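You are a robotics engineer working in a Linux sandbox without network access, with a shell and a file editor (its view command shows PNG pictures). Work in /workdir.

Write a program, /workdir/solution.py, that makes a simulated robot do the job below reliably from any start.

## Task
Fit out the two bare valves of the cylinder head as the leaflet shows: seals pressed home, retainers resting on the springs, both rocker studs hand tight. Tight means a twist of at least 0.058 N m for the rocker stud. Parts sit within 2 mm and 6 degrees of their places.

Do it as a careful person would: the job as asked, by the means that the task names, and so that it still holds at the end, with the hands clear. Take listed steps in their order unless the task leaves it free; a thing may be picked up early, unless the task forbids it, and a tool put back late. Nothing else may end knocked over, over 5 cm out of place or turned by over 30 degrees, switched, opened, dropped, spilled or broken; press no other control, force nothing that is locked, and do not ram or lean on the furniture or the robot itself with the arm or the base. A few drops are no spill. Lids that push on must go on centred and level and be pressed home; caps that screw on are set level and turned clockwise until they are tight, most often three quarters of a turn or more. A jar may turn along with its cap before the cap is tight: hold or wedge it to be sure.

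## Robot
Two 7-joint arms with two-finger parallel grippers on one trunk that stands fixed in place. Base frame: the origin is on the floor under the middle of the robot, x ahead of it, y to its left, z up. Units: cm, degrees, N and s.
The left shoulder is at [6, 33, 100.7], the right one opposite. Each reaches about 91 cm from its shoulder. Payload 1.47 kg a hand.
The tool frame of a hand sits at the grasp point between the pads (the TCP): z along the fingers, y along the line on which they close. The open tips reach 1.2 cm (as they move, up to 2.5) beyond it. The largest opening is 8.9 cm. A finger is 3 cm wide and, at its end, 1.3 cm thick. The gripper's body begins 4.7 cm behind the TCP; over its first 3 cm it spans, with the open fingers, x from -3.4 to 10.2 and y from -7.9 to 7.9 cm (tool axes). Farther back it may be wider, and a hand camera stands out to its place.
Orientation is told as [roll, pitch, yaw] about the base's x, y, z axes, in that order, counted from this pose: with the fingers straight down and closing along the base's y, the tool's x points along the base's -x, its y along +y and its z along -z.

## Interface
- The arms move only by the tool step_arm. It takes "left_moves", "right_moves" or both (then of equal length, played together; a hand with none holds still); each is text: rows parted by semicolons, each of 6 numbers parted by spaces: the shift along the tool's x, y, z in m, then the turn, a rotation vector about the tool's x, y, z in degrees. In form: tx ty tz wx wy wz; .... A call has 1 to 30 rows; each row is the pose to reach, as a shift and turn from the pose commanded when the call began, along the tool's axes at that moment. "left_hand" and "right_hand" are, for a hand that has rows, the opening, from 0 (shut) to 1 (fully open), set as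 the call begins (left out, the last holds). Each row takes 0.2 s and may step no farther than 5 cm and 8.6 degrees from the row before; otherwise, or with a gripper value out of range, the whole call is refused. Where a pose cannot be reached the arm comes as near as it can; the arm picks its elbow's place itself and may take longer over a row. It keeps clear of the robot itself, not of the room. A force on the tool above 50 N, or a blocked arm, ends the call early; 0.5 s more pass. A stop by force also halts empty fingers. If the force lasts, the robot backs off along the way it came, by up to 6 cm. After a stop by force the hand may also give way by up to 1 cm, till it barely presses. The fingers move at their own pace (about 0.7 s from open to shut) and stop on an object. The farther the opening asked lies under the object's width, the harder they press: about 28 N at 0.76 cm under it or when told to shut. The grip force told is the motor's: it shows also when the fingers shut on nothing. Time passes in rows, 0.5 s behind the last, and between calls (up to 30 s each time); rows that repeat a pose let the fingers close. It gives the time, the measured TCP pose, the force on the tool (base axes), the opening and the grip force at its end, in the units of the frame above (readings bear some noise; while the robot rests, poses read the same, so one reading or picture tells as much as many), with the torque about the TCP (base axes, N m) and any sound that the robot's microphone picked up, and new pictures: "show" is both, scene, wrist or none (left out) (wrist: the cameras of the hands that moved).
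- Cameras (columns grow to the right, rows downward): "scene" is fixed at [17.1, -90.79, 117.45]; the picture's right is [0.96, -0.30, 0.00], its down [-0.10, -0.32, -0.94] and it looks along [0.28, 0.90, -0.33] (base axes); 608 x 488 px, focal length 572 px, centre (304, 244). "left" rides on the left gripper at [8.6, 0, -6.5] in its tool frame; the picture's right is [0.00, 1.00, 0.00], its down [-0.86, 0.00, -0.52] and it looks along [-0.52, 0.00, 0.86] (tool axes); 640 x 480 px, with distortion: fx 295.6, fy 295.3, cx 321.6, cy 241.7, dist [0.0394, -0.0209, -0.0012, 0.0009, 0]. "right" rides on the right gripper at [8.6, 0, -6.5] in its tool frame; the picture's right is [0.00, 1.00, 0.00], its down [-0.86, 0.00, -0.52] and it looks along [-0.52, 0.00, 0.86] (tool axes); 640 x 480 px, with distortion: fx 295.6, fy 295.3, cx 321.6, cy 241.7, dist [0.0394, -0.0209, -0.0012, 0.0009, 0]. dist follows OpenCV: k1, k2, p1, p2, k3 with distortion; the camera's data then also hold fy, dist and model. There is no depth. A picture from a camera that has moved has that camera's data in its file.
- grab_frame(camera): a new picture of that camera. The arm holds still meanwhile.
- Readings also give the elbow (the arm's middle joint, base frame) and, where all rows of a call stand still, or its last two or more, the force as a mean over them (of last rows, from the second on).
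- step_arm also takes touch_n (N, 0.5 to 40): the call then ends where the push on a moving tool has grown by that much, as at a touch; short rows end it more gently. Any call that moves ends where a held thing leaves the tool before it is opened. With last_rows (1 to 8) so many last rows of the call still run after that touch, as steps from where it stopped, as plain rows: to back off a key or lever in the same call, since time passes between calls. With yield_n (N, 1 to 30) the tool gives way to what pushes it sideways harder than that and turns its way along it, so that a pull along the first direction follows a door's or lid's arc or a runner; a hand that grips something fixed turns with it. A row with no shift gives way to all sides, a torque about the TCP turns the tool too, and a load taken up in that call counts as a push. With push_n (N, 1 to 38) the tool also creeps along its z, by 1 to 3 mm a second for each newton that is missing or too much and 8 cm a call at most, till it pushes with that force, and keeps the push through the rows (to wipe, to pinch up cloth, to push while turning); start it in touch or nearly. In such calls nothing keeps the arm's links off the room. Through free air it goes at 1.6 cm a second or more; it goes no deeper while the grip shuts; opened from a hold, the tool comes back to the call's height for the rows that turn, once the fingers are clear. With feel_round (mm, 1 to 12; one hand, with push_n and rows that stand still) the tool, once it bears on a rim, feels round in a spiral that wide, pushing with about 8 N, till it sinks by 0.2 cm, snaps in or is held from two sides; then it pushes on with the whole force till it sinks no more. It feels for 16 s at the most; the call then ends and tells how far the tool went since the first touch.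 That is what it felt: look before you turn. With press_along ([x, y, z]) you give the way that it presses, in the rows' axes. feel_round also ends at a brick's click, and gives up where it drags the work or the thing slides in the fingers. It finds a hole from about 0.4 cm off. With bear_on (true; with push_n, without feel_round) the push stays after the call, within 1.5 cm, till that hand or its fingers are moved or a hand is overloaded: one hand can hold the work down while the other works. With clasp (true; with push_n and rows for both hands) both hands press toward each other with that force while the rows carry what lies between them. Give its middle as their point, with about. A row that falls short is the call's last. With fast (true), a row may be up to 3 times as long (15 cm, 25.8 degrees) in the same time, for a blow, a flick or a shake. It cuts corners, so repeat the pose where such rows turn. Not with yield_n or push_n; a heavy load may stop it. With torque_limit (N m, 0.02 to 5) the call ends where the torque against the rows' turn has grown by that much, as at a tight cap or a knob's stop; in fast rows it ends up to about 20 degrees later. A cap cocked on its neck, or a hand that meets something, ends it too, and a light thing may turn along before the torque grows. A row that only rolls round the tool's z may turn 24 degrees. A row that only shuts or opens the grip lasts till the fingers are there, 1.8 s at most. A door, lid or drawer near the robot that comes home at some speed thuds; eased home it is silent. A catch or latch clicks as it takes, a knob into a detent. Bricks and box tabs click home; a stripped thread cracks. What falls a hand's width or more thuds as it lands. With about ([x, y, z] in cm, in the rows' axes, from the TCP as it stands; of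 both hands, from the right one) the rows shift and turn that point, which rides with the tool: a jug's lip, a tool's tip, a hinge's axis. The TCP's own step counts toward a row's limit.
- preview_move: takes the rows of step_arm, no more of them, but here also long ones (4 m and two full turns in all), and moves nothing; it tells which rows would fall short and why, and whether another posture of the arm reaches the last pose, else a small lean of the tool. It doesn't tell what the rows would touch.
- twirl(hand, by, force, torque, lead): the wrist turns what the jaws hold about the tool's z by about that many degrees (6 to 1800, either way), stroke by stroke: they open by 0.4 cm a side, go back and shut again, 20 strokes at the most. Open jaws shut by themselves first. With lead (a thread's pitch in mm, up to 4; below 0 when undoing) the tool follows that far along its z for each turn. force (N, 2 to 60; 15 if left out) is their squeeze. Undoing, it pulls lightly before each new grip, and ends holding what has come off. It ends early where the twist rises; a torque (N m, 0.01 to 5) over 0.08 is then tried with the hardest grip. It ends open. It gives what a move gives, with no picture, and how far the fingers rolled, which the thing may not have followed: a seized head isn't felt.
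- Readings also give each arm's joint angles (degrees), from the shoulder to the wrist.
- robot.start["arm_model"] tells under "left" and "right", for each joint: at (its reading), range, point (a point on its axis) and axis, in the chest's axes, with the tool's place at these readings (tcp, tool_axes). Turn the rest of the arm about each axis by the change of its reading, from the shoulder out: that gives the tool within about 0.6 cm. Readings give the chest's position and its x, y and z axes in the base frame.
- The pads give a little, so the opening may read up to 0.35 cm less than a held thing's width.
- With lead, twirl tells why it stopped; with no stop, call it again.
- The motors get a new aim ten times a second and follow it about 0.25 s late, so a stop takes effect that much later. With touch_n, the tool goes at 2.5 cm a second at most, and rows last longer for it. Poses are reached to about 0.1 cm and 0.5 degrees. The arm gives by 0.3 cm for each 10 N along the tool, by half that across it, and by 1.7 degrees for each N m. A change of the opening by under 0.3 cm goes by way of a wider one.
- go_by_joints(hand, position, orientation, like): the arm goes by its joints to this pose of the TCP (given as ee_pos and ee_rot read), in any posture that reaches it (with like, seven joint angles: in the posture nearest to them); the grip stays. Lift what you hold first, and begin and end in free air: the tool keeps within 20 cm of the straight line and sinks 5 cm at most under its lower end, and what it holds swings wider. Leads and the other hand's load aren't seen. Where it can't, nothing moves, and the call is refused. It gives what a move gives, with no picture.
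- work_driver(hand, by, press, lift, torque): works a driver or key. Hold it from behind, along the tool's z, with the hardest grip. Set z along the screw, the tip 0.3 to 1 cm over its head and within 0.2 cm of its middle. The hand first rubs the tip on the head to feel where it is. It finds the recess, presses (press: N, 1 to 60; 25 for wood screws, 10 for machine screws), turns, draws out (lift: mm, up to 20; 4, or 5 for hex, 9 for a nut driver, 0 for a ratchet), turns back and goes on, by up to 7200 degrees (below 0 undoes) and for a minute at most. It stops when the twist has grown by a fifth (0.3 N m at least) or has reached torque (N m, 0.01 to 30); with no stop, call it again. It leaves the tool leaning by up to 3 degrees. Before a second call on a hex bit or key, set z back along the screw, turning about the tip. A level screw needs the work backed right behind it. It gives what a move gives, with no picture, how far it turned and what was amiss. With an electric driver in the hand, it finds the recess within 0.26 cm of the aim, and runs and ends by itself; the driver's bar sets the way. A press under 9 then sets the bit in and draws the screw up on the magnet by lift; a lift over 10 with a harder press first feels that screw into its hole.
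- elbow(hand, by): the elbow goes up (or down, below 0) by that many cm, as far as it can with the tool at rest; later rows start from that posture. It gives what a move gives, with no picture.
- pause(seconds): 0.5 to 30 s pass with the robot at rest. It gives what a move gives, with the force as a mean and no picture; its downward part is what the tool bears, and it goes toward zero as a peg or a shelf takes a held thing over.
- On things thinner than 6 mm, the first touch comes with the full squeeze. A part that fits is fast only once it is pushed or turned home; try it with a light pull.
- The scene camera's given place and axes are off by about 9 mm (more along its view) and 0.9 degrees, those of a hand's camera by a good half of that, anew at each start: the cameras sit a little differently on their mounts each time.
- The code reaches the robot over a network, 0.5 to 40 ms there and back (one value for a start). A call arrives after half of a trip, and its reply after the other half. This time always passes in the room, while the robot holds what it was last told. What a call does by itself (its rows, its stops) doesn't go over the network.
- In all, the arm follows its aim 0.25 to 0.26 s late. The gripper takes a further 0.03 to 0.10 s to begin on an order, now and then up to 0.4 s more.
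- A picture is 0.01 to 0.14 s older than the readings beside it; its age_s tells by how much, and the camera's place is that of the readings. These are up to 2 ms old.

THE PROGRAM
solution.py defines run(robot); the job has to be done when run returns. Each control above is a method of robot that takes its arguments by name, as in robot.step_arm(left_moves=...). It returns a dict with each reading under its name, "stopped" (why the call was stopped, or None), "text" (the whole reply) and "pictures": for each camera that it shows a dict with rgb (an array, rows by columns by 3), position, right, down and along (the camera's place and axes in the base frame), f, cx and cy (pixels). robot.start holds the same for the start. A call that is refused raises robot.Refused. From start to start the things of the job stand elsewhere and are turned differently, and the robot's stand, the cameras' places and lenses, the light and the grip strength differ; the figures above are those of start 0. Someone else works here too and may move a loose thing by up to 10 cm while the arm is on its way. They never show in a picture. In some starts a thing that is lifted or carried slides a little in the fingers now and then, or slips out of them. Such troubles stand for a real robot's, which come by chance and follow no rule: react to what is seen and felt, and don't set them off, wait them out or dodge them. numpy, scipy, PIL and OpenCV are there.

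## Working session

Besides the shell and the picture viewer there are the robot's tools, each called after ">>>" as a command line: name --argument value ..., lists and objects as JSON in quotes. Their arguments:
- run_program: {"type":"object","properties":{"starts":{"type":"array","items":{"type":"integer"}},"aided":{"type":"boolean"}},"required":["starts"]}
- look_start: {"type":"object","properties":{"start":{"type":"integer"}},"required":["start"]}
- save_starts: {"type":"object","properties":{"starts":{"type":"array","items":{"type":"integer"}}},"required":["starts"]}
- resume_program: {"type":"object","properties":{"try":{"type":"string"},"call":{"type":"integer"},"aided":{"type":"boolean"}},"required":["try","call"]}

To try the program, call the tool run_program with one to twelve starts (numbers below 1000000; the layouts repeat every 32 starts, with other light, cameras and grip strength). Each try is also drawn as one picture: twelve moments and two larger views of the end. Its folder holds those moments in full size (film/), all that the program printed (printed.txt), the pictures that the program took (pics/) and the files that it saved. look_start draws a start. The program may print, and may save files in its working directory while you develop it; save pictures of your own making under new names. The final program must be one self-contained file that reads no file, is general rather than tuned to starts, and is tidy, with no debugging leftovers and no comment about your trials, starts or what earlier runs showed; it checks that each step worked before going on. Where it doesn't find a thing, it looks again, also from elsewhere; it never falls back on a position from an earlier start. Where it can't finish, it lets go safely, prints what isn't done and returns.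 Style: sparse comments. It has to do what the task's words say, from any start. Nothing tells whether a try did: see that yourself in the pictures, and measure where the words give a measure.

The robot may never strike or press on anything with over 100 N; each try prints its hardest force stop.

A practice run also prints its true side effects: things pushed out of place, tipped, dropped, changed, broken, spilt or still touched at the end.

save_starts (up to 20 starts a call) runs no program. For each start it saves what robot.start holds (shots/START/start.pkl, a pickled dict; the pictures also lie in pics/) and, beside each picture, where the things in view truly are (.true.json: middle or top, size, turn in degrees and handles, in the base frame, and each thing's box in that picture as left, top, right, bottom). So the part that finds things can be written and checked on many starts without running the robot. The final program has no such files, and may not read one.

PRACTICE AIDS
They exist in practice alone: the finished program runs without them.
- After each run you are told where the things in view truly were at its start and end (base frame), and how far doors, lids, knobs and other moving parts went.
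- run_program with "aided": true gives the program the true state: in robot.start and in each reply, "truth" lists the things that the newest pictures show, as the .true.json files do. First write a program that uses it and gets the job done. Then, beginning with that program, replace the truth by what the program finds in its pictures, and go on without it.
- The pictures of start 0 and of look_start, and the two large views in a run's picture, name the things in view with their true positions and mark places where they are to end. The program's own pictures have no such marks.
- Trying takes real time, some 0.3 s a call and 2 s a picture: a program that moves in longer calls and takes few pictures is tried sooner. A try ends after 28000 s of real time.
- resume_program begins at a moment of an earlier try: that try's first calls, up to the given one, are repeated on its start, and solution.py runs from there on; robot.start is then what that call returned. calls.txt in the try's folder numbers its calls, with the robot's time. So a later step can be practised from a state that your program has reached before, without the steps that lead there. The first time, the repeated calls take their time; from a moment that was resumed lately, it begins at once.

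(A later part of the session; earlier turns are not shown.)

```bash
cd /workdir && ls && wc -l src/*.py && cat src/a_base.py src/e_arm.py
```

```text
__pycache__
an1.py
bak
build.py
cache.py
cams3.pkl
data.py
dev.py
devtail.py
dim.py
dv.sh
e1.py
ed.py
fa.py
fk.py
g2.py
geo.py
hx.py
hx2.py
j7.py
j8.py
lay.py
lg.py
main.py
mont.py
o1.txt
o2.txt
ov.py
p1.py
p2.py
pdim.py
pics
rect.py
runs
sfm.py
shots
show.py
showv.py
sl.py
sm.sh
solution.py
src
start0
sub.py
t1.py
t10.py
t11.py
t12.py
t13.py
t14.py
t15.py
t16.py
t2.py
t20.py
t21.py
t22.py
t23.py
t24.py
t25.py
t3.py
t4.py
t5.py
t6.py
t7.py
t8.py
t9.py
ty.py
ty2.py
v
wrap.py
x1.py
x2.py
x3.py
x4.py
x5.py
   81 src/a_base.py
  176 src/b_view.py
  215 src/c_shape.py
  258 src/d_see.py
  213 src/e_arm.py
  229 src/f_plan.py
  557 src/g_job.py
 1729 total
"""Fits the valve gear to the two bare valves of the cylinder head, as the leaflet shows.

All places are in the head's frame, in cm: the origin lies on the deck, on the line of the
valves and at mid length; x points away from the robot, y to its left, z up.
"""
import re
from collections import namedtuple
from functools import cache, reduce
from itertools import product

import cv2
import numpy as np
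from scipy.ndimage import map_coordinates
from scipy.spatial.transform import Rotation

X, Y, Z = np.eye(3)
DOWN = np.diag([-1.0, 1.0, -1.0])
SIDES = ("left", "right")

TABLE, RACK_TOP, RACK_X = -11.2, -9.6, -17.0
VALVES = {"left": 7.955, "right": 3.215}
FITTED = np.array([-19.12, -14.38, -7.955, -3.215, 14.38, 19.12])
STEM_TOP, GUIDE_TOP, STUD_X, BOSS_TOP = 5.2, 1.8, 4.6, 2.2
# Drilled holes that serve as landmarks: x, y, z, radius.
HOLES = np.array(
    [(-8.165, s * y, -3.5, 0.63) for y in (5.795, 16.49, 23.48) for s in (-1, 1)]
    + [(x, s * 10.985, 1.06, 0.29) for x in (-5.075, 8.92) for s in (-1, 1)]
    + [(-2.59, k * 11.165, 0, 0.63) for k in range(-2, 3)]
    + [(6.595, k * 11.17, 0, 0.62) for k in range(-1, 2)]
    + [(STUD_X, y, BOSS_TOP, 0.53) for y in VALVES.values()]
    + [(RACK_X, y, RACK_TOP, 0.53) for y in (-13.6, -17.2)])


class Trouble(Exception):
    """A step did not work out."""


class Lost(Trouble):
    """A part is not where it was thought to be."""


def norm(v):
    return np.linalg.norm(v, axis=-1)


def unit(v):
    return v / (norm(v)[..., None] + 1e-12)


def turn(vector):
    return cv2.Rodrigues(np.asarray(vector, float))[0]


def about(axis, degrees):
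    return turn(axis * np.radians(degrees))


def angle(a, b):
    return np.degrees(np.arccos(np.clip(np.sum(a * b, -1), -1, 1)))


def wrap(degrees):
    return (degrees + 180) % 360 - 180


def frame_of(axis):
    """The least turn that takes the z axis to this one."""
    side = np.cross(Z, axis)
    return about(unit(side) if norm(side) > 1e-6 else X, angle(Z, axis))


def hand_axes(yaw, tilt):
    """Fingers down, camera toward the robot at yaw 0; a positive tilt raises the camera."""
    return about(Z, yaw) @ about(Y, tilt) @ DOWN


def tip_reach(gap):
    """How far the fingertips lie beyond the TCP at this opening."""
    return np.sqrt(5.5 ** 2 - (gap / 2 - 0.9) ** 2) - 3.0


# ---------------------------------------------------------------- arms

class Arm:
    """One arm. Every move starts from the latest reading, so errors do not add up."""

    def __init__(self, robot, side, calibration):
        self.robot, self.side, self.calibration = robot, side, calibration
        self.sign = 1 if side == "left" else -1
        self.model = robot.start["arm_model"][side]
        self.base = np.array(robot.start["chest position"]) + self.model["point"][0]
        self.held = self.taken = self.grip = None
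        self.width, self.heard, self.barred = 0.0, "", []
        self.note(robot.start)

    def note(self, reply):
        """Takes in a reply. The joint angles give the TCP with less noise than its own reading."""
        model, side = self.model, self.side
        tcp = np.array(model["tcp"], float)
        for now, then, point, axis in [*zip(reply[side + "_joint angles"], model["at"], model["point"], model["axis"])][::-1]:
            tcp = point + about(np.array(axis), now - then) @ (tcp - point)
        tcp = reply["chest position"] + tcp @ np.array(reply["chest axes"])
        self.reading = (0.75 * tcp + 0.25 * np.array(reply[side + "_ee_pos"]),
                        Rotation.from_euler("xyz", reply[side + "_ee_rot"], degrees=True).as_matrix() @ DOWN)
        self.reply, self.gap, self.stopped = reply, reply[side + "_finger_gap"], reply.get("stopped") or ""
        self.position, self.axes = self.calibration.to_head(*self.reading)

    def view(self):
        return View(self.reply, self.side, self.reading)

    @property
    def shoulder(self):
        return self.calibration.to_head(self.base)[0]

    def outward(self, position, axes):
        """The yaw at which the camera faces away from the shoulder, mid-range for the wrist."""
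        way = position - 24.7 * axes[..., 2] - self.shoulder
        return np.degrees(np.arctan2(way[..., 1], way[..., 0])) + 180

    def twist(self, position, axes):
        yaw = np.degrees(np.arctan2(-axes[..., 1, 0] - axes[..., 0, 1], axes[..., 1, 1] - axes[..., 0, 0]))
        return wrap(yaw - self.outward(position, axes))

    def to_wrist(self, position, axes):
        fingers = axes[..., 2]
        way = position - 24.7 * fingers - self.shoulder
        return way - 7.6 * unit(way - fingers * np.sum(way * fingers, -1, keepdims=True))

    def effort(self, position, axes):
        """Nil in the middle of the arm's range, endless beyond it; the elbow is taken to be up."""
        way = self.to_wrist(position, axes)
        stretch, ahead = norm(way), unit(way)
        up, sag = unit(Z - ahead * ahead[..., 2:]), np.arccos(np.minimum(stretch / 71, 1))[..., None]
        forearm, under = ahead * np.cos(sag) - up * np.sin(sag), -ahead * np.sin(sag) - up * np.cos(sag)
        bend, twist = np.sum(axes[..., 2] * under, -1), self.twist(position, axes)
        roll = np.degrees(np.arctan2(*[np.sum(forearm * axes[..., k], -1) for k in (1, 0)]))
        twist = np.maximum(np.abs(twist), np.abs(twist + wrap(roll - twist)) - 5)
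        out = (stretch > 64.2) | (stretch < 19) | (twist > 155) | (bend < -0.3)
        for spot, barred in self.barred:
            out = out | (norm(position - spot) < 8) & ((axes * barred).sum((-1, -2)) > 2.7)
        inward = -self.sign * unit(way[..., :2])[..., 1]
        return np.where(out, np.inf, ramp(stretch, 61, 64) ** 2 + ramp(-stretch, -30, -19) ** 2 + 2 * ramp(-bend, -0.35, 0.3) ** 2
                        + ramp(inward, 0.82, 0.97) ** 2 + 0.5 * (np.maximum(twist - 70, 0) / 70) ** 3)

    def path(self, start, end, pace=4.5, turn_pace=8.0):
        """Poses from one pose to another; the wrist turns the way that its range allows."""
        twists = [self.twist(*start), self.twist(*end)]
        wrist = self.sign * self.reply[self.side + "_joint angles"][6]
        for k, (position, axes) in enumerate((start, end)):
            if abs(wrist - twists[k]) > 250 and np.trace(axes.T @ self.axes) > 2.9:
                twists[k] += np.copysign(360, wrist)
        yaws = np.array(twists) + [self.outward(*start), self.outward(*end)]
        turned = np.hypot(yaws[1] - yaws[0], angle(start[1][:, 2], end[1][:, 2]))
        count = int(np.ceil(max(norm(end[0] - start[0]) / pace, turned / turn_pace, 1)))
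        while True:
            poses = [(start[0] + t * (end[0] - start[0]),
                      frame_of(-unit((1 - t) * start[1][:, 2] + t * end[1][:, 2]))
                      @ hand_axes((1 - t) * yaws[0] + t * yaws[1], 0)) for t in np.linspace(0, 1, count + 1)]
            if all(np.trace(a[1].T @ b[1]) > 1 + 2 * np.cos(np.radians(turn_pace + 0.2)) for a, b in zip(poses, poses[1:])):
                return poses[1:]
            count += 1

    def rows(self, poses):
        rows, last = [], np.zeros(3)
        for position, axes in poses:
            vector = Rotation.from_matrix(self.axes.T @ axes).as_rotvec(degrees=True)
            last = min((vector + k * unit(vector) for k in (0, -360, 360)), key=lambda option: norm(option - last))
            rows.append(" ".join(f"{v:.5f}" for v in (*(position - self.position) @ self.axes / 100, *last)))
        return ";".join(rows)

    def step(self, poses, gap=None, **options):
        options[self.side + "_moves"] = self.rows(poses)
        if gap is not None:
            options[self.side + "_hand"] = float(np.clip(gap / 8.9, 0, 1))
        try:
            self.note(self.robot.step_arm(**options))
        except self.robot.Refused as refusal:
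            raise Trouble(f"a move was refused: {refusal}") from None
        self.heard += str(self.reply.get("heard", ""))
        if self.held and (self.gap < self.width - 0.6 or "left the tool" in self.stopped):
            name, self.held = self.held.shape.name, None
            raise Lost(f"the {name} slipped from the fingers")

    @property
    def pose(self):
        return self.position, self.axes

    @property
    def load(self):
        """The held part where it is now."""
        return self.held.moved(*self.pose)

    def go(self, *stops, gap=None, look=False, pace=4.5, **options):
        """Moves through the poses, or until a touch that comes twice; with look, returns the picture taken at the last one."""
        stops, touch = list(stops), np.inf
        while stops:
            poses, ends = [], []
            for start, end in zip([self.pose] + stops, stops):
                poses += self.path(start, end, pace)
                ends.append(len(poses))
            count = min(len(poses), 21)
            shown = look and count == len(poses)
            self.step(poses[:count] + poses[-1:] * shown, gap, **options, **{"show": "wrist"} if shown else {})
            position, axes = poses[count - 1]
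            if self.stopped and "touch_n" in options or "left the tool" in self.stopped:
                if norm(self.position - touch) < 0.4 or "limit" in self.stopped:
                    return None
                touch, count = self.position, int(re.search(r"row (\d+)", self.stopped)[1]) - 1
            elif self.stopped or norm(self.position - position) > 1.3 or np.trace(axes.T @ self.axes) < 2.99:
                if "touch_n" in options:
                    return None
                raise Trouble(f"the {self.side} arm was held up: {self.stopped or 'out of reach'}")
            stops = [stop for stop, end in zip(stops, ends) if end > count]
        if look:
            view = self.view()
            view.holes = self.calibration.place(view)
            self.position, self.axes = view.tool
            return view

    def shift(self, way, **options):
        return self.go((self.position + way, self.axes), **options)

    def settle(self, position, axes):
        """Goes to the pose until a touch, and again while it is off; tells how far off it remains."""
        for _ in range(3):
            self.go((position, axes), touch_n=3, pace=0.3)
            if self.stopped or np.abs(self.position - position).max() < 0.11:
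                break
        return norm(self.position - position)

    def reaches(self, stops):
        """Asks the robot whether the arm can go through these poses."""
        poses = [pose for start, end in zip([self.pose] + stops, stops) for pose in self.path(start, end, 25, 50)]
        try:
            text = self.robot.preview_move(**{self.side + "_moves": self.rows(poses)})["text"]
            if "fall short" in text: log(text[:200])  #DEV
            return "fall short" not in text
        except self.robot.Refused:
            return True

    def pulled_in(self, positions, axes, limit):
        """The positions, drawn toward the shoulder where the arm would have to stretch beyond the limit."""
        for _ in range(4):
            excess = np.maximum(norm(self.to_wrist(positions, axes)) - limit, 0)
            positions = positions + unit((self.shoulder - positions) * [1, 1, 0]) * excess[..., None]
        return positions

    def over(self, start, end, parts, held=None):
        """The stops on a low way from pose to pose that keeps the hand, and what it holds, clear of everything."""
        points = np.r_[finger_points(self.gap, 1), BODY, held.place(held.shape.faces) if held else BODY[:1]]
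        direct, axes = map(np.array, zip(start, *self.path(start, end, 2.2, 8)))
        grid = self.pulled_in(direct + np.arange(0, 25, 1.5)[:, None, None] * Z, axes, 63.4)
        grid[0, [0, -1]] = start[0], end[0]
        free = np.array([np.minimum(clearance(world, parts), world[..., 2] - TABLE - 5).min(1)
                         for world in (row[:, None] + points @ axes.swapaxes(1, 2) for row in grid)])
        needs = np.minimum(*[free[0, k] + 0.15 * norm(grid - direct[k]) - 0.1 for k in (0, -1)])
        tight = free < np.clip(needs, 0.6, 2.5)
        levels = np.minimum(np.logical_or.accumulate(tight[::-1]).sum(0), len(grid) - 1)
        corners = [0]
        while (k := corners[-1]) < len(levels) - 1:
            slopes = (levels[k + 1:] - levels[k]) / np.arange(1, len(levels) - k)
            corners.append(len(levels) - 1 - slopes[::-1].argmax())
        return [(grid[levels[k], k], axes[k]) for k in corners if levels[k]] + [end]

    def eye_at(self, eye, yaw, tilt):
        """The pose that brings the camera there, or as near as the arm reaches."""
        axes = hand_axes(yaw, tilt)
        return self.pulled_in(eye - axes @ self.calibration.mount(self.side)[0], axes, 62.5), axes

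    def parked(self):
        spot = self.shoulder + [32, 34 * self.sign, 4]
        return spot, hand_axes(self.outward(spot, DOWN) + np.clip(self.twist(*self.pose), -120, 120), 0)

    @property
    def wound(self):
        """Whether the shoulder has swung over into the posture that has little range left."""
        _, second, third = self.reply[self.side + "_joint angles"][:3]
        return abs(third) > (90 if second < 0 else 140)

    def ease(self, unwind=False):
        """Raises an elbow that has drifted aside; in open air, a wound-up arm takes a new posture."""
        side = self.side
        try:
            if unwind and self.wound:
                log('unwind', side, self.reply[side + '_joint angles'])  #DEV
                self.note(self.robot.go_by_joints(hand=side, position=self.reply[side + "_ee_pos"],
                                                  orientation=self.reply[side + "_ee_rot"], like=[-45, 20, 0, 90, 0, 70, 0]))
                log('   ->', self.reply[side + '_joint angles'], self.stopped)  #DEV
            if 35 < abs(self.reply[side + "_joint angles"][2]) < 90:
                self.note(self.robot.elbow(hand=side, by=20))
        except self.robot.Refused as refusal:
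            print(refusal)
```

```bash
cd /workdir && cat src/f_plan.py
```

```text
# ---------------------------------------------------------------- planning

def box(*spans):
    """Points on the edges and the near face of a box on the hand; the last span counts back from the TCP."""
    grid = np.stack(np.meshgrid(*[np.linspace(a, b, 2 + int((b - a) / 1.6)) for a, b in spans]), -1).reshape(-1, 3)
    ends = (grid == grid.min(0)) | (grid == grid.max(0))
    return grid[(ends.sum(1) > 1) | (grid[:, 2] == spans[2][0])] * [1, 1, -1]


# A finger's edges, from its tip up to its heel: half its width, how far out from the pad, how far from the tip.
FINGER = ([(1.5, out, 0) for out in (0, 0.5, 1.05)] + [(1.5, out, h) for out in (0, 1.3) for h in (0.4, 1, 1.6, 2.3, 3)]
          + [(1.78, out, h) for out in (0.2, 1.8) for h in (3.6, 4.6, 5.8)] + [(1.78, 1, 3.6)]
          + [(0.9, 2.4, 4.1), (0.9, 3, 4.1), (0.9, 3.6, 4.1), (0.9, 3.9, 4.5), (0.9, 3.9, 5.5), (0.9, 3.7, 6.6)])
# The gripper's body, its plug, the camera with its stalk, and the wrist.
BODY = np.concatenate([box((-2.6, 3), (-5.2, 5.2), (4.7, 15)), box((-5.5, -3.4), (-1.7, 1.7), (8, 12)),
                       box((8.4, 10.2), (-1.3, 1.3), (6.1, 9.8)), box((3, 11.1), (-1.3, 1.3), (7.7, 10)),
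                       ring(4.5, -16, 12)[0], ring(6, -22, 12)[0]])
SPINS = np.array([about(Z, yaw) for yaw in range(0, 360, 10)])
TILTS = (0, 6, 12, 18, 25, 32, 38, 45, 52, 58, 75, 90, 105, 114, 122, 135, 142, 148)
RISE = 6.0


def finger_points(gap, spacing=0.5):
    """Points on both fingers, in the tool's frame."""
    return finger_outline(spacing) + np.outer(np.sign(finger_outline(spacing)[:, 1]), Y) * gap / 2 + tip_reach(gap) * Z


@cache
def finger_outline(spacing):
    return np.array([(x, side * (out + 1e-6), -height) for half, out, height in FINGER for side in (-1, 1)
                     for x in np.linspace(-half, half, 1 + round(2 * half / spacing / (1 + (height > 2) / 2)))])


def hand_room(position, axes, gap, parts, whole=True):
    """How much room each point of the hand, or of its fingertips, has beyond what it needs. Poses may be stacked."""
    points = finger_points(gap)
    needs = 0.03 + 0.05 * (tip_reach(gap) - points[:, 2])
    if whole:
        points, needs = np.r_[points, BODY], np.r_[needs, np.full(len(BODY), 0.45)]
    else:
        points, needs = points[needs < 0.09], needs[needs < 0.09]
    return clearance(position[..., None, :] + points @ np.swapaxes(axes, -1, -2), parts) - needs


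def tightness(room):
    return np.inf if room.min() < 0 else 0.7 * np.exp(-room.min() / 0.35) + 0.02 * np.exp(-room / 0.5).sum() ** 0.7


def along(way):
    """Offsets along a way, and on upward from its end."""
    legs = [np.linspace(a, b, 1 + int(norm(b - a) / 1.1), endpoint=False) for a, b in zip(way, way[1:])]
    return np.concatenate(legs + [way[-1] + np.outer([0, 2, 4.5, 8, 12], Z)])


class Grip:
    """How a part sits in the hand: the tilt between their axes, and where on the pads its hold lies."""

    def __init__(self, shape, hold, tilt, depth, shift, yaw=0):
        height, self.width, low, high = hold
        self.tilt, self.axes = tilt, hand_axes(yaw, tilt)
        tip = shape.anchor + Z * height + self.axes @ [shift, 0, depth]
        self.position = tip - self.axes[:, 2] * tip_reach(self.width)
        self.cost = np.inf
        fingers = self.position + finger_points(self.width + 0.25, 0.25) @ self.axes.T
        for aside in (0, -0.3, 0.3) if shape.distance(fingers).min() > 0.1 else ():
            band = (shape.anchor + Z * np.linspace(low, high, 40)[:, None] + aside * X - tip) @ self.axes
            depths = -band[(np.abs(band[:, 0]) < 1.4) & (band[:, 2] < 0), 2]
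            share = min(len(depths) / 40 * (high - low) / min(high - low, 1.4), 1)
            if share > 0.25:
                self.cost = min(self.cost, 4 * (1 - share) + 3 * (1 - min(depths.max() / 0.5, 1)) + 10 * abs(aside)
                                + 0.4 * abs(shift) + 0.3 * shape.holds.index(hold) / min(high - low, 1) + min(abs(tilt), 45) / 60)

    @classmethod
    def endwise(cls, shape, depth, shift):
        """A grip on the two ends of a part that lies on its side."""
        grip = cls.__new__(cls)
        grip.tilt, grip.width, grip.axes, grip.cost = 90, shape.height, about(X, 90), 3 + abs(shift) - depth
        grip.position = shape.middle + grip.axes @ [shift, 0, depth - tip_reach(shape.height)]
        return grip

    @staticmethod
    @cache
    def all(shape):
        tilts = [tilt for tilt in sorted({*TILTS, *np.negative(TILTS)}) if not (60 < abs(tilt) < 130 and shape.height < 1.3)]
        depths = (-0.3, -0.13, 0.03, 0.16, 0.3, 0.5) if shape.height < 2 else (0.03, 0.3, 0.55, 0.9)
        shifts = (0, -0.5, 0.5, -1, 1) + (-1.35, 1.35) * (shape.height < 2 and shape.round)
        ways = list(product(shape.holds, tilts, depths, shifts, (0,) if shape.round else (0, 180)))
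        for hold, tilt, shift in product(shape.holds, tilts, shifts) if shape.height < 1 else ():
            sine, cosine = np.sin(np.radians(tilt)), np.cos(np.radians(tilt))
            height = hold[0] if cosine > 0 else shape.height - hold[0]
            to_ground = (height - 0.05 + shift * sine * np.sign(cosine) - 1.5 * abs(sine)) / abs(cosine)
            ways.append((hold, tilt, min(to_ground, 0.6), shift))
        grips = [Grip(shape, *way) for way in ways]
        grips += [Grip.endwise(shape, *way) for way in product((0.3, 0.6), shifts) if shape.height > 1.3]
        return sorted((grip for grip in grips if grip.cost < np.inf), key=lambda grip: grip.cost)

    def pose(self, part, spin):
        axes = part.axes @ spin
        return part.position + axes @ self.position, axes @ self.axes


# A way is a list of offsets from the hand's pose at the part: one for the open hand, one for it with the part.
Access = namedtuple("Access", "cost spin gap empty laden")
Target = namedtuple("Target", "part drop cost final")
Carry = namedtuple("Carry", "cost arm part grip pick target place")


class Planner:
    """Finds the grip and the arm with which a part can be taken and put somewhere else."""

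    def __init__(self, arms, others, active):
        self.arms, self.others, self.active, self.known = arms, others, active, {}

    def access(self, part, grip, arm, drop=None):
        """The best way for the arm to pick the part up or, given the drop that is allowed, to put it down."""
        key = part, grip, drop
            spins = SPINS if part.shape.round else SPINS[:1]
            positions, axes = grip.pose(part, spins)
            positions = positions + Z * (drop or 0)
            costs = (angle(axes[..., 2], -Z) / 45) ** 2
            costs[costs > (3.2 if (drop or 0) > 1 else 2.1)] = np.inf
            for gap, whole in ((grip.width, False), (grip.width + 0.7, False), (grip.width + 0.7, True)):
                if (free := costs < np.inf).any():
                    room = hand_room(positions[free], axes[free], gap, self.others, whole)
                    costs[free] += np.where(room.min(1) < 0, np.inf, 0)
            self.known[key] = spins, positions, axes, costs, {}
        spins, positions, axes, costs, ways = self.known[key]
        costs = costs + arm.effort(positions, axes)
        best = None
        for k in np.argsort(costs):
            if costs[k] >= (best.cost - 0.3 if best else np.inf):
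                break
            if k not in ways:
                ways[k] = self.ways(part, grip, positions[k], axes[k], drop is None)
            if ways[k]:
                cost, gap, empty, laden = ways[k]
                cost += costs[k] + arm.effort(positions[k] + [empty[-1], laden[-1]] + 0.5 * Z, axes[k]).max()
                if cost < (best.cost if best else np.inf):
                    best = Access(cost, spins[k], gap, empty, laden)
        return best

    def ways(self, part, grip, position, axes, picking):
        """The opening and the ways in and out that leave the hand and the part room, with their cost."""
        ways = [np.array([0 * Z, RISE * Z])]
        back = -axes[:, 2]
        if picking and back[2] < 0.97:
            for side, lift, slant in product((0, -5, 5), (0.3, 2.2), (back, unit(back - 0.6 * Z))):
                ways.append(np.cumsum([0 * Z, 0.2 * Z, side * Y, (lift - 0.2) * Z, (RISE - lift) * slant], 0))
        best = (np.inf,)
        for (k, way), spare in product(enumerate(ways[:5]), (1.3, 0.7)):
            cost = 0.3 * (k > 0) + (spare < 1) * (0.6 if picking else 0.2)
            if cost < best[0] - 0.3:
                cost += tightness(hand_room(position + along(way), axes, grip.width + spare, self.others))
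                best = min(best, (cost, grip.width + spare, way), key=lambda option: option[0])
        body = part.place(part.shape.faces)
        for way in [best[2]] + ways if best[0] < np.inf else ():
            room = clearance(body + along(way)[:, None], self.others).min(1)
            if not picking or (room.min() > min(room[0], 0.2) - 0.05 and room[-6:].min() > min(room[0] + 0.1, 0.2) - 0.05
                               and hand_room(position + along(way), axes, grip.width, self.others).min() > 0):
                return *best, way
        return None

    def carry(self, part, targets):
        """The best carry to any of the targets; a weak grip counts for more on the way to a final place."""
        best, bound = None, np.inf
        for grip in Grip.all(part.shape):
            if grip.cost > bound:
                break
            for arm in self.arms:
                pick = self.access(part, grip, arm)
                for target in targets if pick else ():
                    if place := self.access(target.part, grip, arm, target.drop):
                        cost = (grip.cost + 2 * target.final * max(grip.cost - 2.5, 0) + pick.cost + place.cost
                                + target.cost + 0.3 * (arm is not self.active))
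                        if cost < (best.cost if best else np.inf):
                            best = Carry(cost, arm, part, grip, pick, target, place)
                            bound = min(bound, cost - 1.2, grip.cost + 1.5 + target.cost)
        return best

    def spots(self):
        """Two places on the open table, far from the parts."""
        spots = np.array([(-24, y, TABLE + 1) for y in range(-24, 25, 2)], float)
        room = np.min([norm(spots - part.middle) for part in self.others] + [np.full(len(spots), 9)], 0)
        room -= np.abs(spots[:, 1] - 5) / 30
        first = spots[room.argmax()]
        return first[:2], spots[np.where(np.abs(spots[:, 1] - first[1]) < 10, -9, room).argmax(), :2]

    def rests(self, shape):
        """Poses in which a part may be put down for a new grip."""
        return ([Target(resting(shape, *spot, 0, heading), 0.1, 0, False)
                 for spot in self.spots() for heading in ([0] if shape.round else [0, 90, 270])]
                + [Target(resting(shape, *spot, 90, heading), 0.7, 1, False)
                   for spot in self.spots() for heading in range(0, 360, 45) if shape.height > 1.3])

    def tips(self, shape):
        """Poses just over the table from which a flat part falls onto its right side."""
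        return [Target(resting(shape, *spot, lean, heading), drop, (lean - 66) / 3 + 2 * drop, False)
                for spot in self.spots() for heading in range(45, 360, 45) for lean, drop in ((72, 1.3), (72, 1.8), (76, 1.3))]

    def route(self, part, targets):
        """The first carry on the way to one of the targets: straight there, or by way of the table."""
        def cheapest(carries):
            return min(filter(None, carries), key=lambda carry: carry.cost, default=None)

        if part.shape in (SEAT, RETAINER) and part.lean > 110:
            return self.carry(part, self.tips(part.shape))
        starts = [part]
        if part.shape in (SHIM, SPRING):
            starts = [p for p in (part, Part.around(part.shape, part.middle, part.axes @ about(X, 180))) if p.lean < 125]
        best = cheapest(self.carry(start, targets) for start in starts)
        if best and best.cost < 8:
            return best
        # A small part that lies awkwardly can also be taken askew.
        askew = [Part.around(part.shape, part.middle, about(Z, yaw) @ part.axes)
                 for yaw in (-28, -14, 14, 28) if part.shape is SEAL and 45 < part.lean < 135]
        rests, found = self.rests(part.shape), []
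        for group in (starts, askew):
            for rest in rests:
                first = cheapest(self.carry(start, [rest]) for start in group)
                if first and (second := self.carry(rest.part, targets) if targets else first):
                    found.append(first._replace(cost=first.cost + second.cost))
                    if rest.cost == 0 or len(found) > 3:
                        break
            if found or best:
                break
        return cheapest(found + [best])
```

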